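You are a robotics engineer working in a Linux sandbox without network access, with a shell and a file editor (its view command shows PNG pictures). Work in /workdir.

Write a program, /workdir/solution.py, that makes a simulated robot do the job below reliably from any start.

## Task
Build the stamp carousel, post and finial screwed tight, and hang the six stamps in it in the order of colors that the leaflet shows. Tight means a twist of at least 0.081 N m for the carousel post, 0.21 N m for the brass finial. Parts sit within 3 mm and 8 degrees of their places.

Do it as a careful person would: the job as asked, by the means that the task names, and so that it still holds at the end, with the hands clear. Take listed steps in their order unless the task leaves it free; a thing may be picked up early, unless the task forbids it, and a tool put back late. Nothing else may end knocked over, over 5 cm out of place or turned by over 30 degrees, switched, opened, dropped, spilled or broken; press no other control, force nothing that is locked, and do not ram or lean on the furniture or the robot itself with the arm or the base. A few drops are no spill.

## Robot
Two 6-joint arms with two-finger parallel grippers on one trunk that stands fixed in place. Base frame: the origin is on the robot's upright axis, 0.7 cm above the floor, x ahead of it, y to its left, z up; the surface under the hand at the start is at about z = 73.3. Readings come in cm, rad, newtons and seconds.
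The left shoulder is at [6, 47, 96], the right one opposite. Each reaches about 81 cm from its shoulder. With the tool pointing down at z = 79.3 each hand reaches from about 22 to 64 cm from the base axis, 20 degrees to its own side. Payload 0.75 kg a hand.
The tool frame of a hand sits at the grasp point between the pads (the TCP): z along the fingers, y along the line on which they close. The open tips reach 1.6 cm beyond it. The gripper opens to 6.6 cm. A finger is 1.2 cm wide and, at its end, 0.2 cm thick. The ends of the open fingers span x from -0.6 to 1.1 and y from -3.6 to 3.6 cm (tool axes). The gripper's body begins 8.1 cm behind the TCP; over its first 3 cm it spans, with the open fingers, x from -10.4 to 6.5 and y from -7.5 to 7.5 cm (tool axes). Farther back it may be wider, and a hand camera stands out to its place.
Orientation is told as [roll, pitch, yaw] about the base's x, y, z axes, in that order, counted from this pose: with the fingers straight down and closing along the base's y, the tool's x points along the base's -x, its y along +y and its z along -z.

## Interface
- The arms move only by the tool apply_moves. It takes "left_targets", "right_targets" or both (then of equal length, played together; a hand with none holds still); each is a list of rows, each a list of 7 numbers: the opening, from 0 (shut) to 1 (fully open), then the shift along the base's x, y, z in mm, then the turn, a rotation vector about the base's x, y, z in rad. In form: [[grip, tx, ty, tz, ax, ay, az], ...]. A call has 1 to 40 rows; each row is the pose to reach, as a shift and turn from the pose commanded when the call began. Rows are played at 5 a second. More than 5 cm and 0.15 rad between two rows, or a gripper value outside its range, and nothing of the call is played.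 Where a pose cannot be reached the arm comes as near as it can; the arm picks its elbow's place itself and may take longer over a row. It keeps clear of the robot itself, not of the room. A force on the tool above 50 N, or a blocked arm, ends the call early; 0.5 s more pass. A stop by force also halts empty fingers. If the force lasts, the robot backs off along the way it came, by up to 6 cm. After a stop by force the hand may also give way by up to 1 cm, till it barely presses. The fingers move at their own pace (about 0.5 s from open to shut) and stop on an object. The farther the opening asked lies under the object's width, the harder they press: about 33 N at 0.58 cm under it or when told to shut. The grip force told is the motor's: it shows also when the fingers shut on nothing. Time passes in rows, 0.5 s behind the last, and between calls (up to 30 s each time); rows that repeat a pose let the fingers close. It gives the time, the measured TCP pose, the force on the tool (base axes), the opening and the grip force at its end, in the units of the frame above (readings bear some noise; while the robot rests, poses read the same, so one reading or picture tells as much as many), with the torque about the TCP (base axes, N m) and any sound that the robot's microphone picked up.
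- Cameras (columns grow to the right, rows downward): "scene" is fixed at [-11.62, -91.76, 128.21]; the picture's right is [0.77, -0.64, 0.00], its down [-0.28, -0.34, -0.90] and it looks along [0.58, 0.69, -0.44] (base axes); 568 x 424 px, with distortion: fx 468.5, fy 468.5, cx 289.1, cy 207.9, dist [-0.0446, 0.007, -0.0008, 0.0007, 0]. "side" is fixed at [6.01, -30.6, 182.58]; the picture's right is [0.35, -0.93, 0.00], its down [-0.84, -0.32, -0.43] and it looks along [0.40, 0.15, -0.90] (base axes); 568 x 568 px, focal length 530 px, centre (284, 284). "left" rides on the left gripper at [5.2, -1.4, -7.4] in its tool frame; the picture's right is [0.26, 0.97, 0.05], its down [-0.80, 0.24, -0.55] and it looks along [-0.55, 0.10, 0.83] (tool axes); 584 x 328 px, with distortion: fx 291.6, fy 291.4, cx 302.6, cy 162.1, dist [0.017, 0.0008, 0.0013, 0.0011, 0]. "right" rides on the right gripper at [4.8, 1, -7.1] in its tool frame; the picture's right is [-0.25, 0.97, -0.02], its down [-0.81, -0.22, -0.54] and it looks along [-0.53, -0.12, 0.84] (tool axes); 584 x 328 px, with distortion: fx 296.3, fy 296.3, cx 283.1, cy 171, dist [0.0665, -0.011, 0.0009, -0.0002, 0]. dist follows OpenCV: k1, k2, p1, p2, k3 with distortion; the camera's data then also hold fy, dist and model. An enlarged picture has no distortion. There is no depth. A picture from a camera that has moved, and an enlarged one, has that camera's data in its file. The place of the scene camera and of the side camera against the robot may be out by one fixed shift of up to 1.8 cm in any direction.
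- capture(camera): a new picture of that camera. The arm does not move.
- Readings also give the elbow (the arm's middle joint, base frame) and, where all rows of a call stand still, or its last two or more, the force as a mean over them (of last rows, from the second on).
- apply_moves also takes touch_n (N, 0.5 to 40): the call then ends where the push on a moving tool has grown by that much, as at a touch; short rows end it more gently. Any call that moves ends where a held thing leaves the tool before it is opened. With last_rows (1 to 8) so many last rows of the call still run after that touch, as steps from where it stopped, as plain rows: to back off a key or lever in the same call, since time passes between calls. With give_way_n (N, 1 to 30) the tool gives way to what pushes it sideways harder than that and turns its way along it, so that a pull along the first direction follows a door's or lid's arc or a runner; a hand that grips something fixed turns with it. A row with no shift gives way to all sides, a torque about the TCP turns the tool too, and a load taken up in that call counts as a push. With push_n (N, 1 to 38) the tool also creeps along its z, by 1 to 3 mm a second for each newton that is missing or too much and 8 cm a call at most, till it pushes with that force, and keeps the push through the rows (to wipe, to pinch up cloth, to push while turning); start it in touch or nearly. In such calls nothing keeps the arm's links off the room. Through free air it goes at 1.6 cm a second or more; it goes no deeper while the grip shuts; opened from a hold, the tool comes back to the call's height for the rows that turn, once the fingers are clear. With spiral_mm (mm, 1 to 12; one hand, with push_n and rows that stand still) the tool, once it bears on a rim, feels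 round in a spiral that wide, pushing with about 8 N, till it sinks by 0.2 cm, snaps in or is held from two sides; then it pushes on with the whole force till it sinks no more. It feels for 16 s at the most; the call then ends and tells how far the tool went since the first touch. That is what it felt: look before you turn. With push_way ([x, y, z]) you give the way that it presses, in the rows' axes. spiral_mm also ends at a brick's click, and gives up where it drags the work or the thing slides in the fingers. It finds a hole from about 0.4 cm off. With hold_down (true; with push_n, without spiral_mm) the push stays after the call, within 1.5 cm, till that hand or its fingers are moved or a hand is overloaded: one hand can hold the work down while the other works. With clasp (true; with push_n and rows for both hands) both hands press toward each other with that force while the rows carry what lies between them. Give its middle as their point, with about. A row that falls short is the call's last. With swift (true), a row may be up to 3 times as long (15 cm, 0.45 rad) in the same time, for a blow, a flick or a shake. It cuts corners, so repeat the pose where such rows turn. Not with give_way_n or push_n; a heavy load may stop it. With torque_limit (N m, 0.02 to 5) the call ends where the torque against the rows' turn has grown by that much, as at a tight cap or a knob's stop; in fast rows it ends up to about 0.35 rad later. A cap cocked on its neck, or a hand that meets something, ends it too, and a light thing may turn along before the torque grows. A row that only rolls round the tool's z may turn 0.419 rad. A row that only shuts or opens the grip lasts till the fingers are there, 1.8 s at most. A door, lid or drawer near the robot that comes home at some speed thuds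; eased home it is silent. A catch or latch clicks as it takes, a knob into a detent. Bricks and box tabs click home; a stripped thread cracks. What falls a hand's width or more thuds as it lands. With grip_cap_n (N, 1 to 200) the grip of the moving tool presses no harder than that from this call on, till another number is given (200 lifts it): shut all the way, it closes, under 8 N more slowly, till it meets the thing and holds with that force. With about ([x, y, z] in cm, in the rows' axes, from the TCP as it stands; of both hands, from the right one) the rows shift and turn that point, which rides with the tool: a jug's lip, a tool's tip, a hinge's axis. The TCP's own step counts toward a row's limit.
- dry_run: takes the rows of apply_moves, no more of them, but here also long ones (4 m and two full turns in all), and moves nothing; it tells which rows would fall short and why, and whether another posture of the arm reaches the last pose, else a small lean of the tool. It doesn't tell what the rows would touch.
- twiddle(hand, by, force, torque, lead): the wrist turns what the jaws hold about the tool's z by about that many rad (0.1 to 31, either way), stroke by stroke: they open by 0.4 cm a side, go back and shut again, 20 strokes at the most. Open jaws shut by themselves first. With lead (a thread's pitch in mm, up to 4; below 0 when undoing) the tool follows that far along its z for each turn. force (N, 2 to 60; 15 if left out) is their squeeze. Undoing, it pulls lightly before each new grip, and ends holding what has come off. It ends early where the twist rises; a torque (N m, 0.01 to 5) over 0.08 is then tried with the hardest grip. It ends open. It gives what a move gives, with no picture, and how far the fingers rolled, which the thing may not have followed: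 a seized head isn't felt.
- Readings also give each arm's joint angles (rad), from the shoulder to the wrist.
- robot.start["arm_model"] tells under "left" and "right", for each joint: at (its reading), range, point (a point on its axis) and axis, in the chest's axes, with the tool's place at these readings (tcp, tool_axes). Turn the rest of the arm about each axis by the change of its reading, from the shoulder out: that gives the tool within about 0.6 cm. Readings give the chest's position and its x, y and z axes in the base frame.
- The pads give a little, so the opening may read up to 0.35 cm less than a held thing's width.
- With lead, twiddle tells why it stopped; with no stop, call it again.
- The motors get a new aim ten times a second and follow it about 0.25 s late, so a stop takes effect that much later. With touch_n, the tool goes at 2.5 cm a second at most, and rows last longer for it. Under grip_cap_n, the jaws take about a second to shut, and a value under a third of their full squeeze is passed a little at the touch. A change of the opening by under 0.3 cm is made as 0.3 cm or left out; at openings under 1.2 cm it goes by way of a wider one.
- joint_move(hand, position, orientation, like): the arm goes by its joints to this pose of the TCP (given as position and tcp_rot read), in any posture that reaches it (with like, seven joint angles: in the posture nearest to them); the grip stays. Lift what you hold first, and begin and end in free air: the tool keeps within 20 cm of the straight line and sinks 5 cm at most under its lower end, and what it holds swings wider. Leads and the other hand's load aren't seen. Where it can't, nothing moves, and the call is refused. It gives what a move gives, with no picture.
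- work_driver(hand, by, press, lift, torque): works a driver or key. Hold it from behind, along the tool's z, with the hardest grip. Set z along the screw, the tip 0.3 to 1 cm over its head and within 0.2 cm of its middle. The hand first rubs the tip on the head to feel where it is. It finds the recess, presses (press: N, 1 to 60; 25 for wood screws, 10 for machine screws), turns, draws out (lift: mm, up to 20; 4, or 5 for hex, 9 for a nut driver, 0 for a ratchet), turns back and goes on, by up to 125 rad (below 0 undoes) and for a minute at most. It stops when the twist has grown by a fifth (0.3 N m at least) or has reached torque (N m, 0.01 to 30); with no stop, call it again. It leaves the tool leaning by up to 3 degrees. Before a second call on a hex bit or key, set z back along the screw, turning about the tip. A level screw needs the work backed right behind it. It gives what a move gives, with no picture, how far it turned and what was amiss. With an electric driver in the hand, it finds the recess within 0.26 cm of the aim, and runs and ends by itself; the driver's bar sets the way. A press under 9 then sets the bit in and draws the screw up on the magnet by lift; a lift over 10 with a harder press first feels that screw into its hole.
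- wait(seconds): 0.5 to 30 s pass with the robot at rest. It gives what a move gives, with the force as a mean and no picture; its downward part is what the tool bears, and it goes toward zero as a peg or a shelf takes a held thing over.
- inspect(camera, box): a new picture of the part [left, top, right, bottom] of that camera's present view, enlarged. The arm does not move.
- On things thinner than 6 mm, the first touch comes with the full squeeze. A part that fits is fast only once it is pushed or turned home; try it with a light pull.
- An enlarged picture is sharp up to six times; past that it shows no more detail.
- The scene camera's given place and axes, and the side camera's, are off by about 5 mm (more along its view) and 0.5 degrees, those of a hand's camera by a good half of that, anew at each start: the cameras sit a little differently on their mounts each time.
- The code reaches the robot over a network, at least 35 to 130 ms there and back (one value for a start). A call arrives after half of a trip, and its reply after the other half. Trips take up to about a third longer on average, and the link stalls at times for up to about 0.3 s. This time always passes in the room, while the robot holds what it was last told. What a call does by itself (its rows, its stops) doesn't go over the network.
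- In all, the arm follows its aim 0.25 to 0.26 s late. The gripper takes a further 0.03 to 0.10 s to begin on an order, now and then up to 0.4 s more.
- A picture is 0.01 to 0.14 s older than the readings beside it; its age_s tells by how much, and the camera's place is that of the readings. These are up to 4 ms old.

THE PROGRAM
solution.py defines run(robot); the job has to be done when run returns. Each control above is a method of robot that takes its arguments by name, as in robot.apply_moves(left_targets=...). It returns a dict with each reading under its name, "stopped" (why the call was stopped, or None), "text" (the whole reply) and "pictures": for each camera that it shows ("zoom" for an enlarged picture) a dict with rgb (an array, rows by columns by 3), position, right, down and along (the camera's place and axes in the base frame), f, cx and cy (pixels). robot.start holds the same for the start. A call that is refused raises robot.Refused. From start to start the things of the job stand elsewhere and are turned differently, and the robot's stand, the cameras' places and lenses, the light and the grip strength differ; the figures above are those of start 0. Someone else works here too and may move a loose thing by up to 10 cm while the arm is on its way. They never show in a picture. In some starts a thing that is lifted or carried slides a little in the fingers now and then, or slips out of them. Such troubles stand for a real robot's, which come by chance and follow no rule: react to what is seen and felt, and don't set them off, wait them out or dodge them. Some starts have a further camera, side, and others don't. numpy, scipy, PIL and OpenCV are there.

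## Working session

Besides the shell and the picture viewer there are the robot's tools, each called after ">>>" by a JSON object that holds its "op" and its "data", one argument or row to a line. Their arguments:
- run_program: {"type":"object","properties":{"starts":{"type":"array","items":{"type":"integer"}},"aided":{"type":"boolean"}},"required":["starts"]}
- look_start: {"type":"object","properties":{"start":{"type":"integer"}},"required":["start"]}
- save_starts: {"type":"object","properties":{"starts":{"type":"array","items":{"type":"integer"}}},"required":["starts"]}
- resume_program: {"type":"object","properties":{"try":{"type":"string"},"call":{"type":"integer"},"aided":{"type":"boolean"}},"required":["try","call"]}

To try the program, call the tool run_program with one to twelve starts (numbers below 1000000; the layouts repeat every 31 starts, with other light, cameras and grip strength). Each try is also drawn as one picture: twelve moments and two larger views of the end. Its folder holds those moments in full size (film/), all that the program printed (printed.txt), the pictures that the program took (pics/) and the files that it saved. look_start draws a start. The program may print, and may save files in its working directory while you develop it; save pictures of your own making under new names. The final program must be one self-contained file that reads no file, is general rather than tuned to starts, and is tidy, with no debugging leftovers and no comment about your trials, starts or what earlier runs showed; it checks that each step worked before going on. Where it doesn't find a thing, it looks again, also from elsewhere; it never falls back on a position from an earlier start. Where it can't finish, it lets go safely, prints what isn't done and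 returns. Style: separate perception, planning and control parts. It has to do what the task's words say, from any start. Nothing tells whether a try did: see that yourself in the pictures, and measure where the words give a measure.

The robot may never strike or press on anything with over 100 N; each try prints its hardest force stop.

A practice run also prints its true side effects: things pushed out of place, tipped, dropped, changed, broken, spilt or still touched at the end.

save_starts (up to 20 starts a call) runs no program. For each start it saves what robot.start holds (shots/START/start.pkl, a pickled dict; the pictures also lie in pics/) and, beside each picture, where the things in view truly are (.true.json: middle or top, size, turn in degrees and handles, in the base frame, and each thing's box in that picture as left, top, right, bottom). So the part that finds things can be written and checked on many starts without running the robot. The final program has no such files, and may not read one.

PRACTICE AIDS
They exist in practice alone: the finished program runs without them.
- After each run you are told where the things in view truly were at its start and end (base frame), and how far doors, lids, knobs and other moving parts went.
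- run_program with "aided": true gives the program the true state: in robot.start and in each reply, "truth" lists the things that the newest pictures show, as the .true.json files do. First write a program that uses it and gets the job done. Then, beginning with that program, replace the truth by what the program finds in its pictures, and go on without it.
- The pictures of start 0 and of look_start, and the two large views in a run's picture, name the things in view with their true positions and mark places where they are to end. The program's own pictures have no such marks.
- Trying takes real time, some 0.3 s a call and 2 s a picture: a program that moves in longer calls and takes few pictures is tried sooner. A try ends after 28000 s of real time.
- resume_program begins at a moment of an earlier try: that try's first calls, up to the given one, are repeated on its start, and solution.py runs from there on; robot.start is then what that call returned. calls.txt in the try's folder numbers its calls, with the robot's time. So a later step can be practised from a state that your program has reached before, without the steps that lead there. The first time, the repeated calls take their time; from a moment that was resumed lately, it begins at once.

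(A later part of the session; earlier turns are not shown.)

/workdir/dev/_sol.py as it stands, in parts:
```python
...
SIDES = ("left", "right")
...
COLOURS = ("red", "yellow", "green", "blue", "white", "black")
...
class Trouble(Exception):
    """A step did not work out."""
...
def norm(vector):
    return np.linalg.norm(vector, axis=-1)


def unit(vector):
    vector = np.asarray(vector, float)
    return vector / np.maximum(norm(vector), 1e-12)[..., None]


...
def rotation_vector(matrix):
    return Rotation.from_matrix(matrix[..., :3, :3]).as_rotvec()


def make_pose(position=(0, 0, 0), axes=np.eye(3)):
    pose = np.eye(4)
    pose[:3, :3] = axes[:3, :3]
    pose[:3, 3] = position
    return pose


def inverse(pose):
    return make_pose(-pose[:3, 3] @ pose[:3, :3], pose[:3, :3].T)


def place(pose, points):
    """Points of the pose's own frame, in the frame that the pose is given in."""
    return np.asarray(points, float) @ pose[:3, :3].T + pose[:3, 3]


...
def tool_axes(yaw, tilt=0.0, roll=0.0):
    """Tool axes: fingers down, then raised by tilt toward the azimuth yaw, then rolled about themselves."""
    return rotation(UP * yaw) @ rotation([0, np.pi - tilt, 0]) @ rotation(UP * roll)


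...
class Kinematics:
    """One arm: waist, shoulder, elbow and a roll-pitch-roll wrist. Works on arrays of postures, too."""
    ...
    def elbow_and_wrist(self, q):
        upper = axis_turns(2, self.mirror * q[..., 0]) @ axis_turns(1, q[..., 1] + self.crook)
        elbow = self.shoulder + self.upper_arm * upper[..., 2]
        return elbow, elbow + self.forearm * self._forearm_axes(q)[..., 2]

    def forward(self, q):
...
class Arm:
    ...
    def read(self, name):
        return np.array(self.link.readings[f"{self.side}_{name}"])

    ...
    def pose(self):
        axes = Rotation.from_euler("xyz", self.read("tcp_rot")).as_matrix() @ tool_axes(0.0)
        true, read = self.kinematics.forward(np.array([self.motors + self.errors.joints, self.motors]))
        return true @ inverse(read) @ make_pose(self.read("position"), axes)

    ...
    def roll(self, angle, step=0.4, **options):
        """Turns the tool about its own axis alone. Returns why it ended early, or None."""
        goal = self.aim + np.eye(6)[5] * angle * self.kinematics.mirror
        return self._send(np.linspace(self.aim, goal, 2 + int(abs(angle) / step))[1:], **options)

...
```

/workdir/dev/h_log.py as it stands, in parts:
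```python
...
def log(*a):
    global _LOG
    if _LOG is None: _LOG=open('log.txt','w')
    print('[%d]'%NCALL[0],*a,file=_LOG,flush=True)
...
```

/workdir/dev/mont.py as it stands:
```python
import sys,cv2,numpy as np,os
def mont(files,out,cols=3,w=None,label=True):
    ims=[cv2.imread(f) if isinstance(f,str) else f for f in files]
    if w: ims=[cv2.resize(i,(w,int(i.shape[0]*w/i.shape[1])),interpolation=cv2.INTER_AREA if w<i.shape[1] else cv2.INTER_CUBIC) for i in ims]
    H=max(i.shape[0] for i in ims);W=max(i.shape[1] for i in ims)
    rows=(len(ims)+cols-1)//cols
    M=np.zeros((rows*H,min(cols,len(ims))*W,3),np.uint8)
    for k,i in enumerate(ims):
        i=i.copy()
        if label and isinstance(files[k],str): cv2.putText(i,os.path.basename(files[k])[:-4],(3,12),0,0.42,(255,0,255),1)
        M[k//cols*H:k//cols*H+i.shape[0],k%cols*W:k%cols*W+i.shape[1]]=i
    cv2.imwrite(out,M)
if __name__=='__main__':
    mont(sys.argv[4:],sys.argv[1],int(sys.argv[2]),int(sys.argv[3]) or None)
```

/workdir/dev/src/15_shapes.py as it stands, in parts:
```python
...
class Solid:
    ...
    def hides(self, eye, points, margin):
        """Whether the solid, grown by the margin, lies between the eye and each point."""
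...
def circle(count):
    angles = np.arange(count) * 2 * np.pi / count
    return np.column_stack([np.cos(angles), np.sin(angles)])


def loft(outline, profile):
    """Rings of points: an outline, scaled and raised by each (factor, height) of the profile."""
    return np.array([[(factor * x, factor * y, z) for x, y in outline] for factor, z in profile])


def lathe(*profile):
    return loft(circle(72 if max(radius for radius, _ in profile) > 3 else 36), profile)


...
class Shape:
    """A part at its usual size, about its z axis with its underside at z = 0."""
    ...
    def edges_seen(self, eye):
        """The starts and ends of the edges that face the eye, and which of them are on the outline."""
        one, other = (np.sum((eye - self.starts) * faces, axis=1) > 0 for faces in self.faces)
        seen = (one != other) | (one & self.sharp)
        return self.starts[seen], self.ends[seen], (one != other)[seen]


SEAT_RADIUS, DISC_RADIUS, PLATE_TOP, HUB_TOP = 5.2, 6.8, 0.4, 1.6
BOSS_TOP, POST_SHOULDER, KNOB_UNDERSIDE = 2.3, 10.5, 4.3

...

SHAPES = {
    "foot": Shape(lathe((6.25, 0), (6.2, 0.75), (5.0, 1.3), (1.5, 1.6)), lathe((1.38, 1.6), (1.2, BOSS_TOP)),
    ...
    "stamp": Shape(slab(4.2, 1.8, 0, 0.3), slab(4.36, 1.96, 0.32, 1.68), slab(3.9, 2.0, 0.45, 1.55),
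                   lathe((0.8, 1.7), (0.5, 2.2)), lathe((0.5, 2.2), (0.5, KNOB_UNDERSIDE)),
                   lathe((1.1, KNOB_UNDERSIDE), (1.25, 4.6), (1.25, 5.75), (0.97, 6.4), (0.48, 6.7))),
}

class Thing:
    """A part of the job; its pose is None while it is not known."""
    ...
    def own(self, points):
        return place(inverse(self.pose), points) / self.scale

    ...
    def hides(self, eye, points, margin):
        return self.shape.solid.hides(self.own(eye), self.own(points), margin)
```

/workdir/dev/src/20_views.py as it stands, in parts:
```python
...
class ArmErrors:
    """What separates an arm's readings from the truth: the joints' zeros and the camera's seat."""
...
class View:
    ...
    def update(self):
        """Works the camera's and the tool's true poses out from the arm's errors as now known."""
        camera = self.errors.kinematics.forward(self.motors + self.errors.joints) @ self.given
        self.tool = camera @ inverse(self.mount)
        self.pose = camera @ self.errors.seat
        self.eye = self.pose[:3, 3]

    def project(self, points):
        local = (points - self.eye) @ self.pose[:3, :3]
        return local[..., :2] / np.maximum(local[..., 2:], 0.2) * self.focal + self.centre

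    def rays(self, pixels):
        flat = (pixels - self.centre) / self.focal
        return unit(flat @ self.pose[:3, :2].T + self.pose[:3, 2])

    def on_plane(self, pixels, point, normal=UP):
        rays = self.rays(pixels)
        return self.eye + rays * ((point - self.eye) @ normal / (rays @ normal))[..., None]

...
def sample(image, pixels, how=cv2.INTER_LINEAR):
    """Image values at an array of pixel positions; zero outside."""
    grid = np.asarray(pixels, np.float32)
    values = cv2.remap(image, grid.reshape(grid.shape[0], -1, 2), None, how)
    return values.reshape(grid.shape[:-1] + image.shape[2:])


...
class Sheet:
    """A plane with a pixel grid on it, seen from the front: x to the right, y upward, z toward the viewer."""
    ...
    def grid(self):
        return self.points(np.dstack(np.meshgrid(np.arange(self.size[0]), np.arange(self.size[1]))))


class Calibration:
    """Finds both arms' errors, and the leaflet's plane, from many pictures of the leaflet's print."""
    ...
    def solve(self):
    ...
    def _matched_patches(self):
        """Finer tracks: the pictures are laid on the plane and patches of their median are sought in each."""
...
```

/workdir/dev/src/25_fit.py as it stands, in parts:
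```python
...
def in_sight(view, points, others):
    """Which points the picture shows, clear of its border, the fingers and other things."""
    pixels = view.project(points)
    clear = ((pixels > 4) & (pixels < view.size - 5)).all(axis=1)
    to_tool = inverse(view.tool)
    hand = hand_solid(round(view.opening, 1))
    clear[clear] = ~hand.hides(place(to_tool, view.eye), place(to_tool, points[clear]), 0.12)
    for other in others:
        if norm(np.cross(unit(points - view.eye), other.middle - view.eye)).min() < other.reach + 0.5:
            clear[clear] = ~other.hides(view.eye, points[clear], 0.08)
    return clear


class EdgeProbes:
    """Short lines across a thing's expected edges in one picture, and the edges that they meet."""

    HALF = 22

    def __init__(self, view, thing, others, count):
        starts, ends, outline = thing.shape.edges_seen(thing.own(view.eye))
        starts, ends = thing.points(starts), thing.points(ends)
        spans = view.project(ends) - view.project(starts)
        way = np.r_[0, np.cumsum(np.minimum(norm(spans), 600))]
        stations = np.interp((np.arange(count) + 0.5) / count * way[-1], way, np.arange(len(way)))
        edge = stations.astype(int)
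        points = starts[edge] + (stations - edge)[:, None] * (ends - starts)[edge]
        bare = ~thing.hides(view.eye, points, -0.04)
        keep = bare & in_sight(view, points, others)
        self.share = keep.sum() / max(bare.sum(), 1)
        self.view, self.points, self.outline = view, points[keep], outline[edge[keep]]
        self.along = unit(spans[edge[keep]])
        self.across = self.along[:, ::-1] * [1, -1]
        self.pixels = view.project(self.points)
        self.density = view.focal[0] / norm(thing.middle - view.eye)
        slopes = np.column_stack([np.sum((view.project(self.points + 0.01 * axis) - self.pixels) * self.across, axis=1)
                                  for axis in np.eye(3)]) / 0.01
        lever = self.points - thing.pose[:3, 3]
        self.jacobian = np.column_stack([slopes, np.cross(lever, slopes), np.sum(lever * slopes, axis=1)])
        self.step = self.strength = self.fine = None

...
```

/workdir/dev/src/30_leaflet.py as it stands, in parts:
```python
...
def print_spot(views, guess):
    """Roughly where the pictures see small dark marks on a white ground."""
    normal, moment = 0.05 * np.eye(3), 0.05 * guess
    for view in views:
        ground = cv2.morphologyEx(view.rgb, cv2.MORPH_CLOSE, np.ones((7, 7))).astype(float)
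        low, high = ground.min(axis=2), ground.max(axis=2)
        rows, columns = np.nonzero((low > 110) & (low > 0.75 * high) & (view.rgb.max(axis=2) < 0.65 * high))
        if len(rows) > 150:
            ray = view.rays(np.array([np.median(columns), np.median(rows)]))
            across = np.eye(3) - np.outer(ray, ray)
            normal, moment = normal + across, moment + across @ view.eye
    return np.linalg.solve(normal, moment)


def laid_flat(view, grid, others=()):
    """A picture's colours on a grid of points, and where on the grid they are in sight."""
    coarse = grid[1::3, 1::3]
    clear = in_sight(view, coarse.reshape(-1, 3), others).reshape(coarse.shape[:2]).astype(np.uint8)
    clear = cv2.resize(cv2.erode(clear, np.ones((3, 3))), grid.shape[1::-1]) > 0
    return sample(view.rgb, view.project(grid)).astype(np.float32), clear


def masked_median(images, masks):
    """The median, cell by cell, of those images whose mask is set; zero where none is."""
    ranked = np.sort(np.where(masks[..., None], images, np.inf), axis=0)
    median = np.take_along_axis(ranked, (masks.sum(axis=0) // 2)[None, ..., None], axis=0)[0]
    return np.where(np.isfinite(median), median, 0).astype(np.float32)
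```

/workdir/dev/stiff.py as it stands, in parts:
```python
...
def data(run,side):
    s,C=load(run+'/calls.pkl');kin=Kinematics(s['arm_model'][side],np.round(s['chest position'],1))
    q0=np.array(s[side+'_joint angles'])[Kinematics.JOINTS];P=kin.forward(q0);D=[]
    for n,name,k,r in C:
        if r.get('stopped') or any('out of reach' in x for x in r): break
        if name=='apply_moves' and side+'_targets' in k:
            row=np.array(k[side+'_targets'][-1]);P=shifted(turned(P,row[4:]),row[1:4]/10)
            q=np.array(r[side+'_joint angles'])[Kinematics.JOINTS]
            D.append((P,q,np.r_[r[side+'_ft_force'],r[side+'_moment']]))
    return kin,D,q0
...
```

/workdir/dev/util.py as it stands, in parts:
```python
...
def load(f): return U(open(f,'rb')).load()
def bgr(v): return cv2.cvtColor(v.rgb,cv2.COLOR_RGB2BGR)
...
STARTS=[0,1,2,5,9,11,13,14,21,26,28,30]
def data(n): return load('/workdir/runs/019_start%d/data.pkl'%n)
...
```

View /workdir/view/a.png

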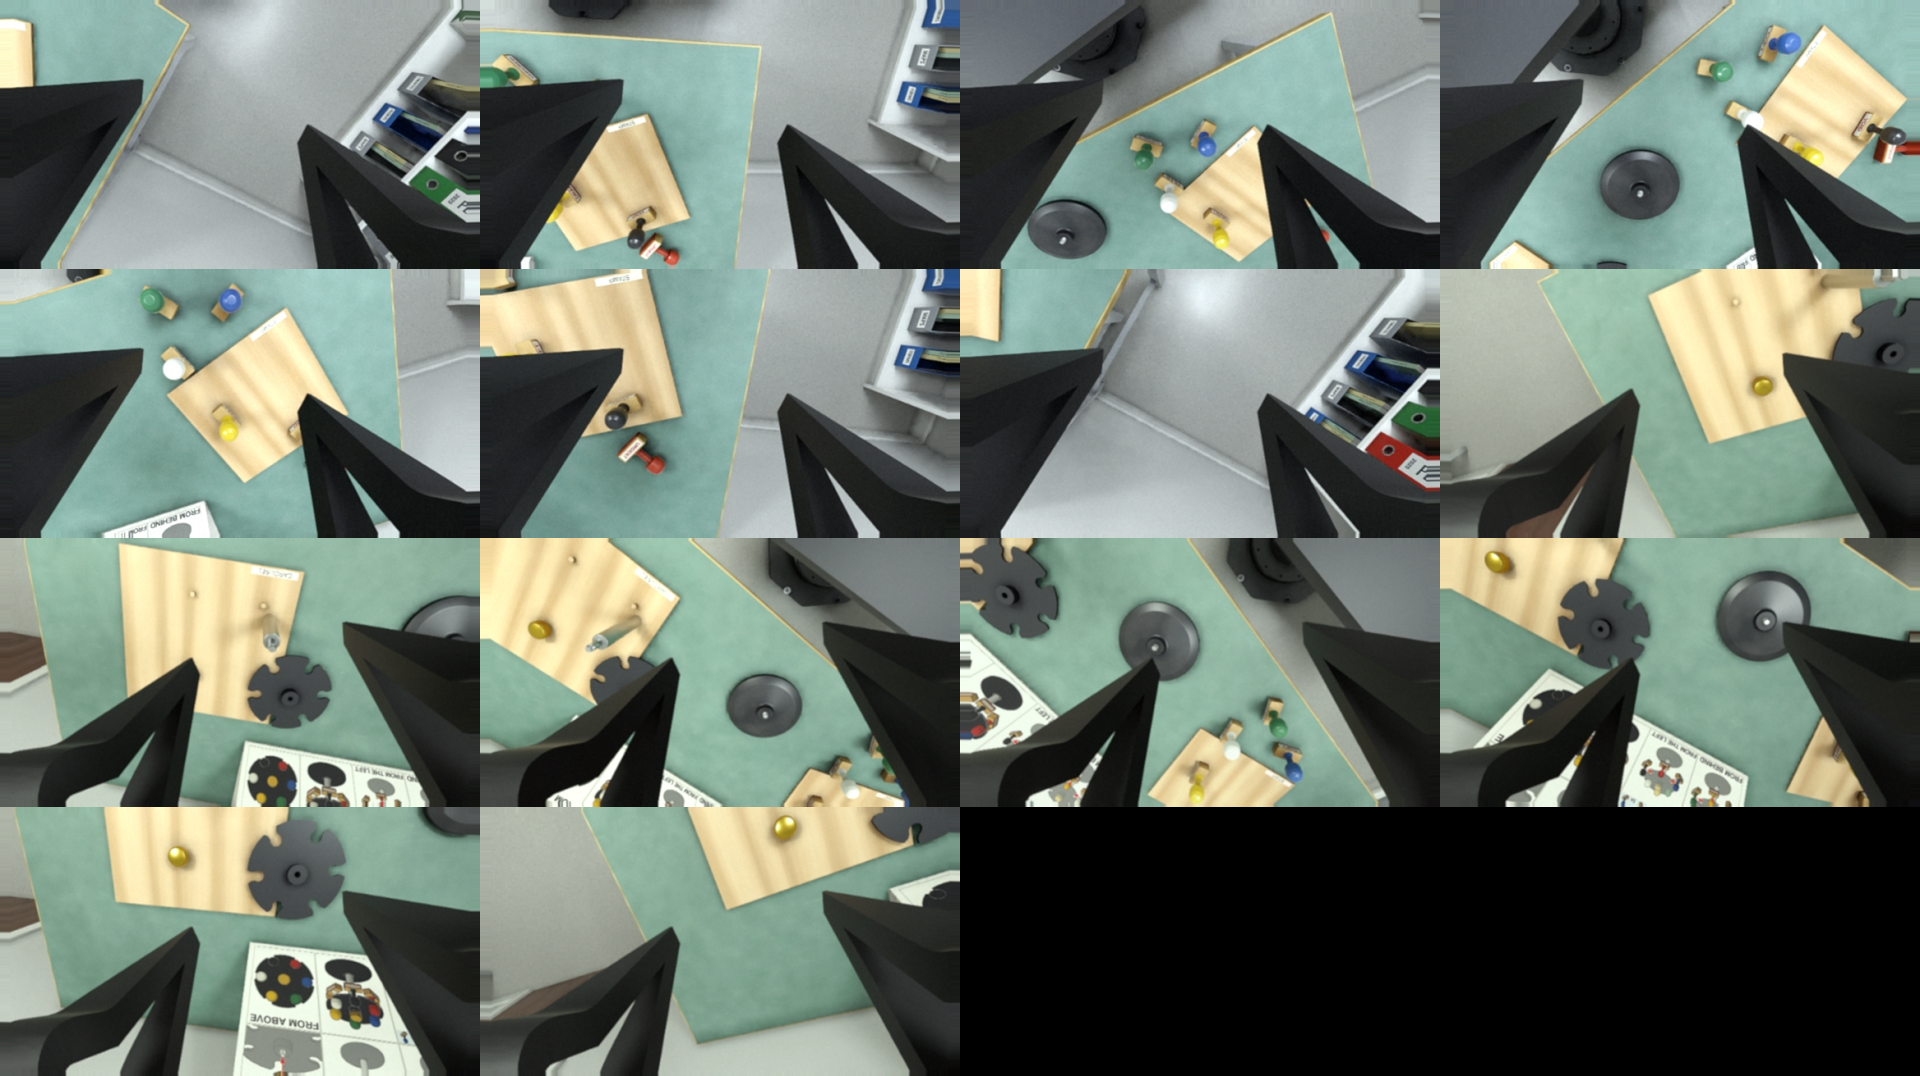

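View /workdir/view/b.png

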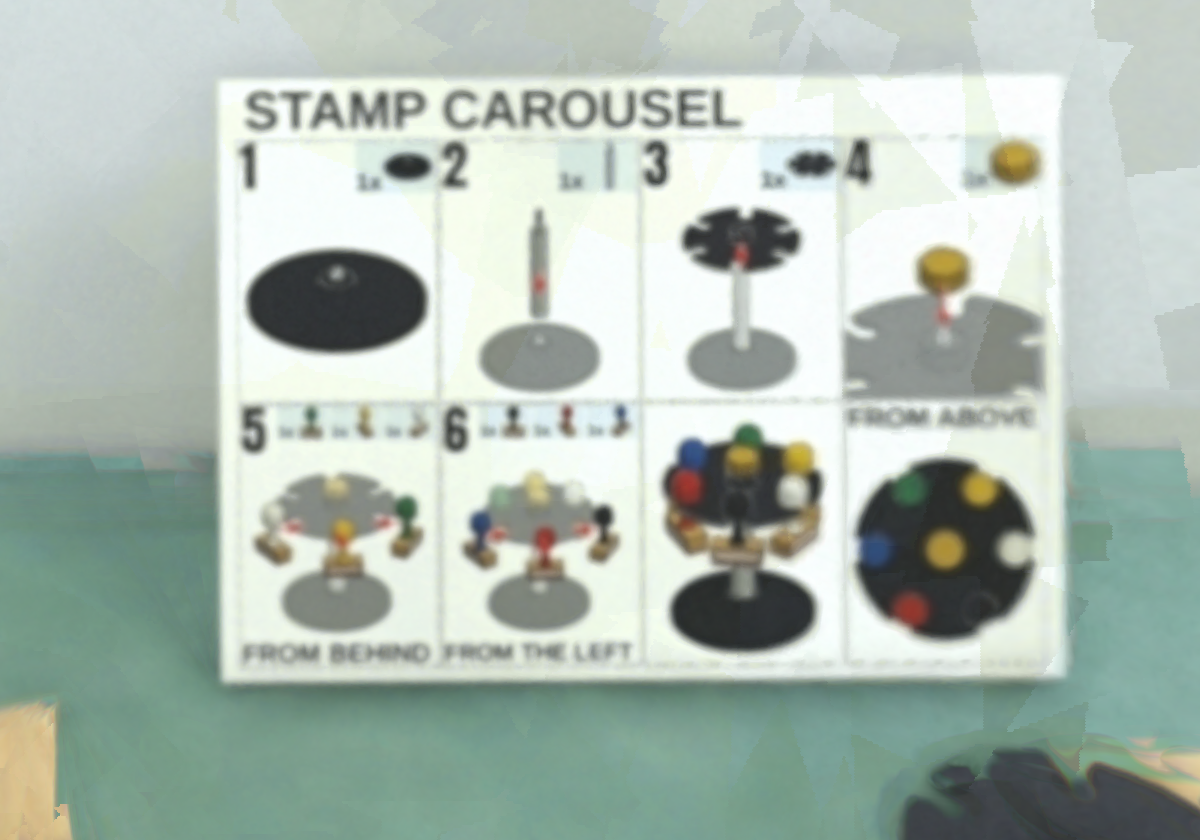

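```bash
cd /workdir/dev && python3 - <<'E'
import re
p='src/25_fit.py';s=open(p).read()
a=s.index('class EdgeProbes:');b=s.index('        self.across = self.along')
s=s[:a]+'''def edge_points(view, thing, count):
    """Points spread over the edges that a thing shows, the edges' way in the picture, and which are on its outline."""
    starts, ends, outline = thing.shape.edges_seen(thing.own(view.eye))
    starts, ends = thing.points(starts), thing.points(ends)
    spans = view.project(ends) - view.project(starts)
    way = np.r_[0, np.cumsum(np.minimum(norm(spans), 600))]
    stations = np.interp((np.arange(count) + 0.5) / count * way[-1], way, np.arange(len(way)))
    edge = stations.astype(int)
    points = starts[edge] + (stations - edge)[:, None] * (ends - starts)[edge]
    bare = ~thing.hides(view.eye, points, -0.04)
    return points[bare], unit(spans[edge[bare]]), outline[edge[bare]]


class EdgeProbes:
    """Short lines across a thing's expected edges in one picture, and the edges that they meet."""

    HALF = 22

    def __init__(self, view, thing, others, count):
        points, along, outline = edge_points(view, thing, count)
        keep = in_sight(view, points, others)
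        self.share = keep.sum() / max(len(keep), 1)
        self.view, self.points, self.along, self.outline = view, points[keep], along[keep], outline[keep]
'''+s[b:]
s=s.replace("if norm(np.cross(unit(points - view.eye), other.middle - view.eye)).min() < other.reach + 0.5:","if np.any(norm(np.cross(unit(points - view.eye), other.middle - view.eye)) < other.reach + 0.5):")
open(p,'w').write(s)
p='src/15_shapes.py';s=open(p).read()
s=s.replace('''SHAPES = {''','''KNOB = lathe((1.1, KNOB_UNDERSIDE), (1.25, 4.6), (1.25, 5.75), (0.97, 6.4), (0.48, 6.7))
SHAPES = {''')
s=s.replace('''lathe((0.5, 2.2), (0.5, KNOB_UNDERSIDE)),
                   lathe((1.1, KNOB_UNDERSIDE), (1.25, 4.6), (1.25, 5.75), (0.97, 6.4), (0.48, 6.7))),
''','''lathe((0.5, 2.2), (0.5, KNOB_UNDERSIDE)), KNOB),
    "knob": Shape(KNOB),
    "leaflet": Shape(loft([(-15, 0), (-5.3, -16.7), (15, 0)], [(1, z) for z in np.linspace(0, 42, 22)])),
''')
s=s.replace("BOSS_TOP, POST_SHOULDER, KNOB_UNDERSIDE = 2.3, 10.5, 4.3","BOSS_TOP, POST_SHOULDER, KNOB_UNDERSIDE, KNOB_MIDDLE = 2.3, 10.5, 4.3, 5.4")
open(p,'w').write(s)
p='src/30_leaflet.py';s=open(p).read()
s=s.replace("view.rays(np.array([np.median(columns), np.median(rows)]))","unit(view.rays(np.percentile([columns, rows], [4, 96], axis=1)).sum(axis=0))")
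s=s.rstrip()+'''


def peaks(scores, spacing, count):
    """The rows and columns of the highest local maxima."""
    tops = np.argwhere(scores == cv2.dilate(scores, np.ones((2 * spacing + 1,) * 2)))
    return tops[np.argsort(-scores[tuple(tops.T)])[:count]]


def dark_rounds(image, inner, outer):
    """How much darker than all round at the outer radius an image is within the inner one, in every direction."""
    light = cv2.GaussianBlur(np.log(image.max(axis=2) + 10), (0, 0), inner / 8)

    def ring(radius):
        return np.array([cv2.warpAffine(light, np.column_stack([np.eye(2), radius * way]), light.shape[::-1],
                                        borderMode=cv2.BORDER_REPLICATE) for way in circle(24)])

    return np.percentile(ring(outer) - np.maximum(ring(inner), ring(inner / 2)), 35, axis=0).astype(np.float32)


def name_colours(colours, names):
    """Gives each of some measured colours another of the names."""
    usual = {"red": (190, 50, 40), "yellow": (225, 195, 60), "green": (55, 135, 80), "blue": (55, 90, 180),
             "white": (225, 225, 220), "black": (45, 45, 50)}
    misfits = norm(np.array(colours)[:, None] - [usual[name] for name in names]) ** 2
    return [names[k] for k in linear_sum_assignment(misfits)[1]]


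def read_leaflet(calibration):
    """The colours in the order of the steps, clockwise in the last panel's view from above, and the leaflet's body."""
    sheet = Sheet(calibration.point, calibration.normal, (64, 44), 8)
    flats = [laid_flat(view, sheet.grid()) for view in calibration.views]
    image = masked_median(*map(np.array, zip(*flats)))
    scores = dark_rounds(image, 4.0 * sheet.density, 5.2 * sheet.density)
    rounds = [(column, row) for row, column in peaks(scores, 20, 4) if scores[row, column] > 0.4]
    smooth = cv2.GaussianBlur(image, (0, 0), 2)
    for middle in sorted(rounds, reverse=True):
        knobs = sample(smooth, middle + 3.5 * sheet.density * np.roll(circle(6), 2, axis=0))
        if np.sum(np.ptp(knobs, axis=1) > 0.3 * knobs.max(axis=1) + 5) == 4:
            right, upward, normal = sheet.pose[:3, :3].T
            corner = sheet.points(middle) - 36.1 * right + 8.7 * upward
            return name_colours(knobs, COLOURS), Thing("leaflet", 1.0, make_pose(corner, np.c_[upward, normal, right]))
    raise Trouble("the leaflet's order of colours cannot be read")


'''
open(p,'w').write(s)
E
cat > t5.py <<'E'
from util import *
for n in STARTS:
    c,S,T,A=data(n);t=T['carousel leaflet'];t0=time.time()
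    try:
        o,L=read_leaflet(c);print(n,'%.1f'%(time.time()-t0),o,L.middle-t['centre'],L.points([-15,0,21])[2]-t['foot_top_z'][0],L.points([-5.3,-16.7,21])[2]-t['foot_top_z'][0],'%.2f'%c.misfit)
    except Trouble as e: print(n,e);continue
    for a in A: a.errors.values=np.zeros(12)
    for v in c.views: v.update()
    print('    ',*[print_spot(c.views[:k],np.array([68,0,86.]))-L.middle for k in (2,4,23)])
E
python3 t5.py
```

```text
0 the leaflet's order of colours cannot be read
1 0.8 ['green', 'yellow', 'red', 'black', 'white', 'blue'] [-2.15  0.59  0.02] 0.37299937986297493 0.3134546510977003 0.16
     [-13.74  -4.28   6.12] [-11.26  -2.54   6.9 ] [-6.25 -0.77  2.24]
2 the leaflet's order of colours cannot be read
5 0.8 ['green', 'yellow', 'red', 'black', 'white', 'blue'] [-2.34  0.52  0.68] 0.9561836655365283 1.1030563180754172 0.21
     [-20.58  14.75   8.81] [-19.28  12.83   7.94] [-6.84  4.05  3.95]
9 1.0 ['green', 'yellow', 'white', 'black', 'red', 'blue'] [-1.84  0.77  0.48] 0.7877186436451211 0.8488160325004515 0.20
     [-21.96  13.72   1.05] [-15.18  11.18   3.1 ] [-6.03  6.63  1.21]
11 0.9 ['green', 'yellow', 'red', 'black', 'white', 'blue'] [-2.41  0.06  0.15] 0.47152026043369233 0.49598789482820393 0.19
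     [-25.82  13.07   7.96] [-13.53   3.72   6.1 ] [-9.08  1.94  2.13]
13 0.9 ['green', 'yellow', 'red', 'black', 'white', 'blue'] [-2.2  -0.14  0.6 ] 0.7796094899204888 0.8986586085816555 0.32
     [ 1.58  7.94 -2.95] [ 0.96  6.74 -2.99] [ 5.53  4.67 -4.16]
14 0.9 ['green', 'yellow', 'red', 'black', 'white', 'blue'] [-2.09 -0.41  0.2 ] 0.5518259104221102 0.49323629163902183 0.17
     [ 0.77  8.7  -2.23] [ 2.32  7.   -2.69] [-7.17  8.28  2.7 ]
21 0.9 ['green', 'yellow', 'red', 'black', 'white', 'blue'] [-2.47  0.16  0.32] 0.6423405897167811 0.6586027259930063 0.20
     [-0.54  8.65  1.15] [1.44 7.38 0.86] [-1.6   7.45  0.96]
26 0.8 ['green', 'yellow', 'red', 'black', 'white', 'blue'] [-2.4  -0.7   0.77] 0.9635512967526267 1.0544804590148686 0.19
     [-3.62  6.88 -3.  ] [-5.08  9.82 -1.36] [-9.45  5.95 -0.84]
28 0.9 ['green', 'yellow', 'red', 'black', 'white', 'blue'] [-2.02 -0.91  1.11] 1.329540368970811 1.6134974893317064 0.25
     [-4.05  5.57  1.24] [-2.59  6.62  1.73] [-3.99  8.13  1.68]
30 1.1 ['green', 'yellow', 'white', 'black', 'red', 'blue'] [-2.26  0.01  0.71] 0.990165573069234 1.1161475681046937 0.25
     [-14.69   0.97   2.76] [-10.89   2.4    4.73] [-12.32   4.01   3.53]
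```

```bash
cd /workdir/dev && cat > t5.py <<'E'
from util import *
ims=[]
for n in (0,2):
    c,S,T,A=data(n)
    sheet = Sheet(c.point, c.normal, (64, 44), 8)
    flats = [laid_flat(view, sheet.grid()) for view in c.views]
    image = masked_median(*map(np.array, zip(*flats)))
    scores = dark_rounds(image, 4.0 * sheet.density, 5.2 * sheet.density)
    im=image.astype(np.uint8)[:,:,::-1].copy()
    for r,cc in peaks(scores,20,4):
        print(n,r,cc,scores[r,cc]);P=(cc,r) + 3.5 * sheet.density * np.roll(circle(6), 2, axis=0)
        if scores[r,cc]>.4: print(sample(cv2.GaussianBlur(image,(0,0),2),P).astype(int).tolist())
        for p in P: cv2.circle(im,tuple(p.astype(int)),1,(255,0,255),-1)
    ims.append(im)
    for a in A: y=a.errors.values;print('   ',np.degrees(y[:6]),y[6:9]*10,np.degrees(y[9:12]))
c,S,T,A=data(0)
ims+=[cv2.resize(np.vstack([np.hstack([bgr(v) for v in c.views[k+j*3:k+j*3+3]]) for j in range(3)]),(512,288),interpolation=cv2.INTER_AREA) for k in (3,14)]
mont(ims,'../view/a.png',2)
E
python3 t5.py
```

```text
0 225 414 0.6404958
[[64, 89, 66], [160, 131, 66], [124, 57, 59], [58, 56, 58], [191, 180, 174], [59, 77, 117]]
0 224 336 0.28036842
0 145 412 0.17310195
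0 130 170 0.09408589
    [-0.27 -0.21  0.59  0.91 -0.35  0.23] [-1.15 -0.85 -2.96] [-0.36  0.03  0.02]
    [ 0.49  0.02  0.25 -1.87  0.3  -3.28] [0.18 4.45 1.11] [ 0.1  -0.06 -0.07]
2 229 391 0.7638849
[[59, 84, 60], [168, 130, 60], [125, 44, 51], [42, 38, 39], [183, 167, 165], [48, 64, 100]]
2 231 314 0.27078918
2 148 392 0.18468733
2 229 230 0.09530644
    [ 0.45 -0.12 -0.16  0.25 -1.42  2.18] [-1.72  0.76 -0.02] [-0.22 -0.12 -0.05]
    [-1.07 -0.16 -0.11  1.39  1.28 -0.26] [0.45 1.23 3.61] [-0.09  0.29  0.25]
```

View /workdir/view/a.png

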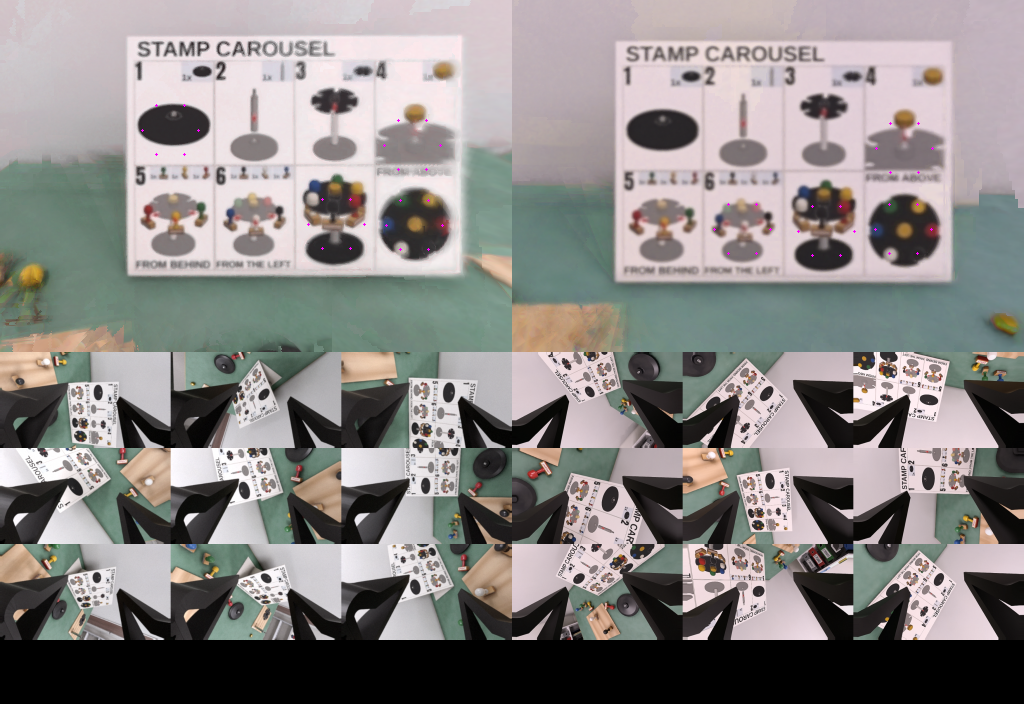

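```bash
cd /workdir/dev && cat > t7.py <<'E'
from util import *
for n in map(int,sys.argv[1:]):
    c,S,T,A=data(n)
    for a in A: a.errors.values=np.zeros(12)
    for v in c.views: v.update()
    c=Calibration(c.views,c.errors)
    adj=c._adjust
    def f(vn,tr,px,noise):
        t=time.time();adj(vn,tr,px,noise)
        off=np.array([c.views[i].project(c.marks[k])-p for i,k,p in zip(vn,tr,px)])
        print(n,len(vn),'%.3f %.1fs'%(c.misfit,time.time()-t),np.degrees(np.arccos(c.normal[2])).round(2),*[np.r_[np.degrees(a.errors.values[:6]),a.errors.values[6:9]*10].round(1) for a in A])
        c.per=np.array([np.median(norm(off[vn==i])) if (vn==i).any() else -1 for i in range(len(c.views))]),np.bincount(vn)
    c._adjust=f;c.solve();print(*c.per,sep='\n')
    for k in range(2): f(*c._matched_patches(),noise=.3)
    print(*c.per,sep='\n')
E
python3 t7.py 0 13
```

```text
0 8430 0.559 0.6s 59.74 [-0.2 -0.   0.6  0.9 -0.4  0.3 -1.1  0.4 -1. ] [ 0.5  0.2  0.3 -1.8  0.3 -3.   0.   2.3  1.1]
0 8430 0.536 0.6s 59.86 [-0.2 -0.2  0.8  0.9 -0.4  0.3 -3.1 -0.7 -2. ] [ 0.6  0.2  0.2 -1.9  0.3 -3.   0.1  3.9  0.9]
0 2796 0.517 0.7s 59.83 [-0.3 -0.1  0.6  0.9 -0.4  0.3 -1.7 -0.4 -3.4] [ 0.5  0.1  0.3 -1.9  0.3 -3.2  0.1  4.3  0.9]
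0 2671 0.475 0.5s 59.95 [-0.3 -0.2  0.6  0.9 -0.4  0.2 -1.2 -0.8 -3. ] [ 0.5  0.   0.2 -1.9  0.3 -3.3  0.2  4.5  1.1]
[1.27 1.81 0.31 1.95 0.22 0.24 1.17 0.38 0.65 0.19 1.15 0.3  1.02 0.4  0.76 1.12 0.62 0.82 0.62 0.19 0.32 0.27 0.22]
[ 42  99 115  71 150 139 105 126 124 131 118 143 103 127 138 113 126  71 161  76 144 117 132]
0 2655 0.461 0.4s 60.0 [-0.3 -0.3  0.6  0.9 -0.4  0.2 -1.1 -1.  -2.8] [ 0.5 -0.   0.2 -1.9  0.3 -3.3  0.2  4.5  1.1]
0 2658 0.464 0.3s 60.02 [-0.3 -0.3  0.6  0.9 -0.4  0.2 -1.1 -1.  -2.7] [ 0.5 -0.   0.2 -1.9  0.3 -3.3  0.2  4.5  1.1]
[1.38 1.79 0.35 1.87 0.19 0.2  1.15 0.43 0.63 0.19 1.12 0.31 1.04 0.38 0.8  1.14 0.66 0.77 0.5  0.21 0.36 0.3  0.22]
[ 19 101 120  46 153 140 104 126 125 134 118 144 102 128 140 114 130  72 164  75 147 122 134]
13 8852 0.443 0.9s 60.09 [ 1.6  0.1  0.1 -4.8  0.2 -1.   0.2 -0.9  0.7] [ 1.4 -0.1  0.6 -4.  -0.5  0.8  0.2 -1.2  1.2]
13 8852 0.354 0.7s 60.22 [ 1.9 -0.1  0.2 -4.8  0.2 -1.1  0.3 -0.6  2.1] [ 1.3 -0.5  1.  -4.  -0.5  0.8  0.4  1.2 -0.3]
13 3797 0.330 0.9s 60.2 [ 1.9 -0.1  0.2 -4.8  0.2 -0.9 -1.  -0.7  2.3] [ 1.3 -0.4  0.9 -4.  -0.5  0.7  0.8  1.5 -0.4]
13 3763 0.323 0.4s 60.2 [ 1.9 -0.1  0.2 -4.8  0.2 -0.9 -1.  -0.6  2.2] [ 1.3 -0.4  0.9 -4.  -0.5  0.7  0.8  1.5 -0.4]
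[1.29 0.42 0.35 0.85 1.04 0.35 0.23 0.25 0.19 0.59 0.14 0.24 0.63 0.2  0.36 0.6  0.18 0.13 0.24 0.16 0.34 0.32 0.59]
[161 162 126 168 116 158 180 182 173 167 172 167 183 156 157 175 177 177 171 171 148 149 167]
13 3754 0.323 0.3s 60.2 [ 1.9 -0.1  0.2 -4.8  0.2 -0.9 -1.  -0.6  2.2] [ 1.3 -0.4  0.9 -4.  -0.5  0.7  0.8  1.5 -0.4]
13 3750 0.321 0.2s 60.2 [ 1.9 -0.1  0.2 -4.8  0.2 -0.9 -1.  -0.6  2.2] [ 1.3 -0.4  0.9 -4.  -0.5  0.8  0.8  1.4 -0.4]
[1.28 0.42 0.36 0.83 1.05 0.34 0.22 0.25 0.18 0.58 0.15 0.24 0.63 0.2  0.36 0.6  0.17 0.13 0.24 0.16 0.35 0.31 0.6 ]
[161 159 126 168 113 157 181 183 173 166 171 167 182 157 157 174 179 175 171 169 147 147 167]
```

```bash
cd /workdir/dev && cat > t8.py <<'E'
from util import *
def torque(k,q):
    P=q+1e-5*np.eye(7,6);(e,w),t=k.elbow_and_wrist(P),k.forward(P)
    E=(0.3*e[:,2]+0.7*w[:,2])/30+0.15*t[:,2,2]-0.015*t[:,2,0];return (E[:6]-E[6])/1e-5
for n in map(int,sys.argv[1:]):
    c,S,T,A=data(n);c.grey=[cv2.cvtColor(v.rgb,cv2.COLOR_RGB2GRAY) for v in c.views]
    st,calls=load('/workdir/runs/019_start%d/calls.pkl'%n)
    vn,tr,px=c._matched_patches();V=c.views;frame=Sheet(c.point,c.normal,(1,1),1).pose
    mem=[vn==i for i in range(len(V))];si=[SIDES.index(v.side) for v in V]
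    tq=[torque(v.errors.kinematics,v.motors) for v in V]
    prev=[np.array(calls[v.number-3][3][v.side+'_joint angles'])[Kinematics.JOINTS] for v in V]
    F={'none':[np.zeros(6)]*len(V),'flex':[t/[1,1,.5,.1,.1,.01] for t in tq],'gsign':[np.tanh(t/[1,.05,.05,.005,.005,.001]) for t in tq],'dir':[np.sign(v.motors-p) for v,p in zip(V,prev)],'gain':[v.motors for v in V],'sin':[np.sin(v.motors) for v in V],'cos':[np.cos(v.motors) for v in V]}
    for names in [('none',),('flex',),('gsign',),('dir',),('gain',),('sin','cos'),('flex','gsign','dir')]:
        m=6*len(names)
        def res(x,out=False):
            e=x[:24].reshape(2,12);g=x[27:].reshape(2,len(names),6)
            nrm=unit(frame[:3,:3]@[x[24],x[25],1]);pt=place(frame,[0,0,x[26]])
            H=np.empty((len(tr),3));off=np.empty((len(tr),2))
            for i,v in enumerate(V):
                v.errors.values=e[si[i]]+np.r_[sum(g[si[i],j]*F[k][i] for j,k in enumerate(names)),np.zeros(6)];v.update();H[mem[i]]=v.on_plane(px[mem[i]],pt,nrm)
            M=np.column_stack([np.bincount(tr,h) for h in H.T])/np.bincount(tr)[:,None]
            for i,v in enumerate(V): off[mem[i]]=v.project(M[tr[mem[i]]])-px[mem[i]]
            if out: return np.median(norm(off)),np.percentile(norm(off),90)
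            o=off.ravel()/.4;return np.r_[.4*np.sign(o)*np.sqrt(np.log1p(o**2)),x/sp]
        sp=np.r_[np.tile(ArmErrors.SPREAD,2),1,1,20,np.full(2*m,.005)]
        if names==('none',): x0=np.r_[A[0].errors.values,A[1].errors.values,0,0,0]
        x=least_squares(res,np.r_[x0,np.zeros(2*m)],method='lm',x_scale=sp,ftol=1e-4).x
        print(n,names,'%.3f %.3f'%res(x,True),np.degrees(x[27:]).round(2) if len(names)==1 else '')
E
python3 t8.py 0 13 28
```

```text
Traceback (most recent call last):
  File "/workdir/dev/t8.py", line 11, in <module>
    prev=[np.array(calls[v.number-3][3][v.side+'_joint angles'])[Kinematics.JOINTS] for v in V]
                   ~~~~~~~~~~~~~~~~~~~~^^^^^^^^^^^^^^^^^^^^^^^^
KeyError: 'left_joint angles'
```

```bash
cd /workdir/dev && sed -i "s/prev=\[np.array(calls\[v.number-3\]\[3\]\[v.side+'_joint angles'\])/prev=[np.array([x for x in calls[:v.number] if v.side+'_targets' in x[2]][-2][3][v.side+'_joint angles'])/" t8.py && python3 t8.py 0 13 28
```

```text
0 ('none',) 0.469 1.347 [0. 0. 0. 0. 0. 0. 0. 0. 0. 0. 0. 0.]
0 ('flex',) 0.412 1.213 [ 0.   -0.04 -0.62 -0.12 -0.07  0.01  0.    0.12 -0.2  -0.19 -0.05 -0.03]
0 ('gsign',) 0.439 1.357 [ 0.    0.04 -0.19  0.02 -0.01  0.06  0.    0.01 -0.1  -0.05 -0.02  0.01]
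0 ('dir',) 0.300 1.000 [-0.05 -0.01 -0.04 -0.07 -0.09 -0.03 -0.01 -0.07 -0.04 -0.13 -0.07 -0.14]
0 ('gain',) 0.394 1.130 [ 0.21  0.02  0.05  0.06 -0.01  0.05  0.57  0.29  0.24 -0.13  0.11 -0.02]
0 ('sin', 'cos') 0.312 0.946 
0 ('flex', 'gsign', 'dir') 0.272 0.627 
13 ('none',) 0.329 0.901 [0. 0. 0. 0. 0. 0. 0. 0. 0. 0. 0. 0.]
13 ('flex',) 0.270 0.662 [ 0.    0.24  0.17 -0.09 -0.02  0.14  0.    0.23 -0.23 -0.13 -0.03  0.12]
13 ('gsign',) 0.300 0.751 [ 0.   -0.05 -0.03 -0.05  0.02  0.12  0.    0.12 -0.34 -0.05 -0.01  0.08]
13 ('dir',) 0.307 0.784 [-0.03 -0.    0.   -0.04 -0.04 -0.07 -0.01  0.01  0.   -0.02 -0.04  0.01]
13 ('gain',) 0.251 0.717 [ 0.18 -0.09  0.04 -0.11 -0.06 -0.09  0.15 -0.13  0.06 -0.06 -0.03 -0.09]
13 ('sin', 'cos') 0.215 0.548 
13 ('flex', 'gsign', 'dir') 0.235 0.553 
28 ('none',) 0.249 0.483 [0. 0. 0. 0. 0. 0. 0. 0. 0. 0. 0. 0.]
28 ('flex',) 0.178 0.433 [ 0.   -0.03  0.09 -0.19 -0.07 -0.03  0.   -0.06 -0.2   0.    0.03  0.05]
28 ('gsign',) 0.217 0.478 [ 0.    0.15  0.11 -0.06 -0.04 -0.06  0.    0.18 -0.   -0.02 -0.    0.03]
28 ('dir',) 0.171 0.326 [ 0.01 -0.01 -0.02 -0.1   0.02 -0.    0.02 -0.   -0.02  0.   -0.02 -0.03]
28 ('gain',) 0.190 0.507 [-0.21 -0.2  -0.13 -0.09 -0.04 -0.   -0.04 -0.06 -0.08  0.01  0.   -0.  ]
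28 ('sin', 'cos') 0.170 0.379 
28 ('flex', 'gsign', 'dir') 0.124 0.251 
```

```bash
cd /workdir/dev && cat > t9.py <<'E'
from util import *
for n in (0,13,1):
    st,calls=load('/workdir/runs/019_start%d/calls.pkl'%n)
    fs=sorted(glob.glob('/workdir/runs/019_start%d/pics/*.json'%n))
    import json
    print([json.load(open(f)).get('age_s') for f in fs][:30])
    for i,x in enumerate(calls[:30]):
        if x[1]=='capture':
            s=x[2]['camera'];a=calls[i-1][3]
            if i<7: print(x[3].keys())
    # creep: readings of an arm at its last move and at the other arm's next call
    for i,x in enumerate(calls[:-1]):
        for s in SIDES:
            if s+'_targets' in x[2]:
                y=next((y for y in calls[i+1:] if 'clock' in y[3]),None)
                if y and s+'_targets' not in y[2]: print(n,i,s,(np.array(y[3][s+'_joint angles'])-x[3][s+'_joint angles'])*1000,np.array(y[3][s+'_position'])-x[3][s+'_position'])
    c,S,T,A=data(n)
    for v in c.views[:12]:
        a=calls[v.number-2][3];s=v.side
        P=make_pose(a[s+'_position'],Rotation.from_euler('xyz',a[s+'_tcp_rot']).as_matrix()@tool_axes(0.))
        cam=v.errors.kinematics.forward(v.motors)@v.given
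        d=inverse(P)@cam@inverse(v.mount);print(np.degrees(rotation_vector(d)),d[:3,3]*10)
E
python3 t9.py
```

```text
[0.116, 0.119, 0.13, 0.114, 0.137, 0.113, 0.134, 0.124, 0.111, 0.133, 0.11, 0.109, 0.118, 0.113, 0.125, 0.129, 0.121, 0.119, 0.128, 0.137, 0.136, 0.112, 0.111, 0.109, 0.125, 0.112, 0.13, 0.119, 0.11, 0.121]
dict_keys(['stopped', 'taken', 'truth'])
0 1 left [ 0. -2.  0.  0.  0. -2.  0.] [-0.02  0.03 -0.01]
0 3 right [-2.  0.  0.  2.  0.  0. -1.] [-0.02 -0.02 -0.01]
0 42 left [ 0. -2.  0.  4.  0. -2.  0.] [-0.06  0.   -0.09]
[0.04 0.09 0.1 ] [ 0.05 -0.17 -0.08]
[-0.02  0.11 -0.  ] [ 0.1   0.21 -0.01]
[0.01 0.08 0.07] [ 0.13 -0.26  0.08]
[-0.06  0.07  0.14] [-0.23 -0.47 -0.08]
[0.07 0.08 0.02] [0.06 0.03 0.04]
[-0.08  0.05  0.12] [-0.03  0.07  0.27]
[0.22 0.02 0.  ] [ 0.2  -0.31 -0.48]
[0.12 0.1  0.05] [ 0.12 -0.01 -0.23]
[0.09 0.01 0.03] [ 0.21 -0.53 -0.15]
[0.03 0.1  0.05] [ 0.04 -0.2   0.08]
[0.02 0.1  0.08] [ 0.45  0.09 -0.  ]
[ 0.01  0.07 -0.01] [-0.16  0.02  0.05]
[0.105, 0.086, 0.08, 0.108, 0.1, 0.105, 0.091, 0.086, 0.101, 0.073, 0.092, 0.098, 0.084, 0.089, 0.084, 0.08, 0.085, 0.081, 0.077, 0.082, 0.092, 0.088, 0.074, 0.086, 0.082, 0.101, 0.097, 0.102, 0.088, 0.084]
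dict_keys(['stopped', 'taken', 'truth'])
13 1 left [-2. -2.  0.  2.  0.  0. -2.] [-0.02  0.04 -0.02]
13 3 right [-2. -1.  0.  0.  0.  0. -1.] [-0.02 -0.02  0.  ]
13 42 left [ 0. -2.  0.  2.  0.  0.  0.] [-0.06  0.   -0.03]
[-0.13  0.07  0.01] [-0.06  0.12 -0.1 ]
[0.07 0.14 0.01] [ 0.19  0.05 -0.02]
[0.11 0.06 0.06] [ 0.06 -0.14 -0.39]
[-0.06  0.26  0.08] [ 0.31  0.49 -0.17]
[ 0.1  -0.08  0.03] [-0.22  0.16 -0.41]
[ 0.09  0.01 -0.01] [ 0.03  0.39 -0.02]
[-0.07  0.16  0.01] [0.1  0.42 0.  ]
[-0.12  0.05  0.03] [ 0.44  0.08 -0.09]
[-0.07  0.16  0.1 ] [0.35 0.2  0.2 ]
[-0.03 -0.02  0.01] [-0.46  0.41  0.07]
[0.02 0.1  0.06] [ 0.1   0.08 -0.06]
[ 0.22  0.14 -0.05] [-0.06  0.12  0.13]
[0.048, 0.035, 0.054, 0.036, 0.043, 0.041, 0.028, 0.049, 0.045, 0.035, 0.023, 0.022, 0.043, 0.03, 0.036, 0.042, 0.025, 0.046, 0.043, 0.032, 0.046, 0.036, 0.035, 0.034, 0.046, 0.046, 0.025, 0.025, 0.03, 0.042]
dict_keys(['stopped', 'taken', 'truth'])
1 1 left [-2. -2.  0.  0.  0.  0.  0.] [-0.02  0.05  0.  ]
1 3 right [-1. -2.  0.  2.  0.  0.  0.] [-0.02 -0.03 -0.02]
1 44 left [ 0. -1.  0.  2.  0.  0.  0.] [-0.03 -0.01 -0.03]
[ 0.06 -0.28  0.08] [-0.8  -0.49 -0.59]
[-0.    0.1  -0.14] [ 0.27 -0.2   0.16]
[-0.05  0.09  0.08] [0.17 0.15 0.2 ]
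[ 0.05  0.11 -0.  ] [ 0.64  0.3  -0.16]
[-0.01  0.15 -0.02] [ 0.07 -0.12 -0.  ]
[0.07 0.15 0.09] [ 0.69  0.01 -0.08]
[-0.03 -0.07  0.08] [-0.12  0.1  -0.22]
[-0.02 -0.02  0.03] [ 0.3   0.03 -0.28]
[-0.   -0.03 -0.05] [-0.1  -0.02 -0.14]
[ 0.03  0.07 -0.02] [ 0.26 -0.08 -0.04]
[ 0.05  0.11 -0.  ] [ 0.39 -0.31  0.16]
[0.07 0.12 0.02] [ 0.34  0.27 -0.09]
```

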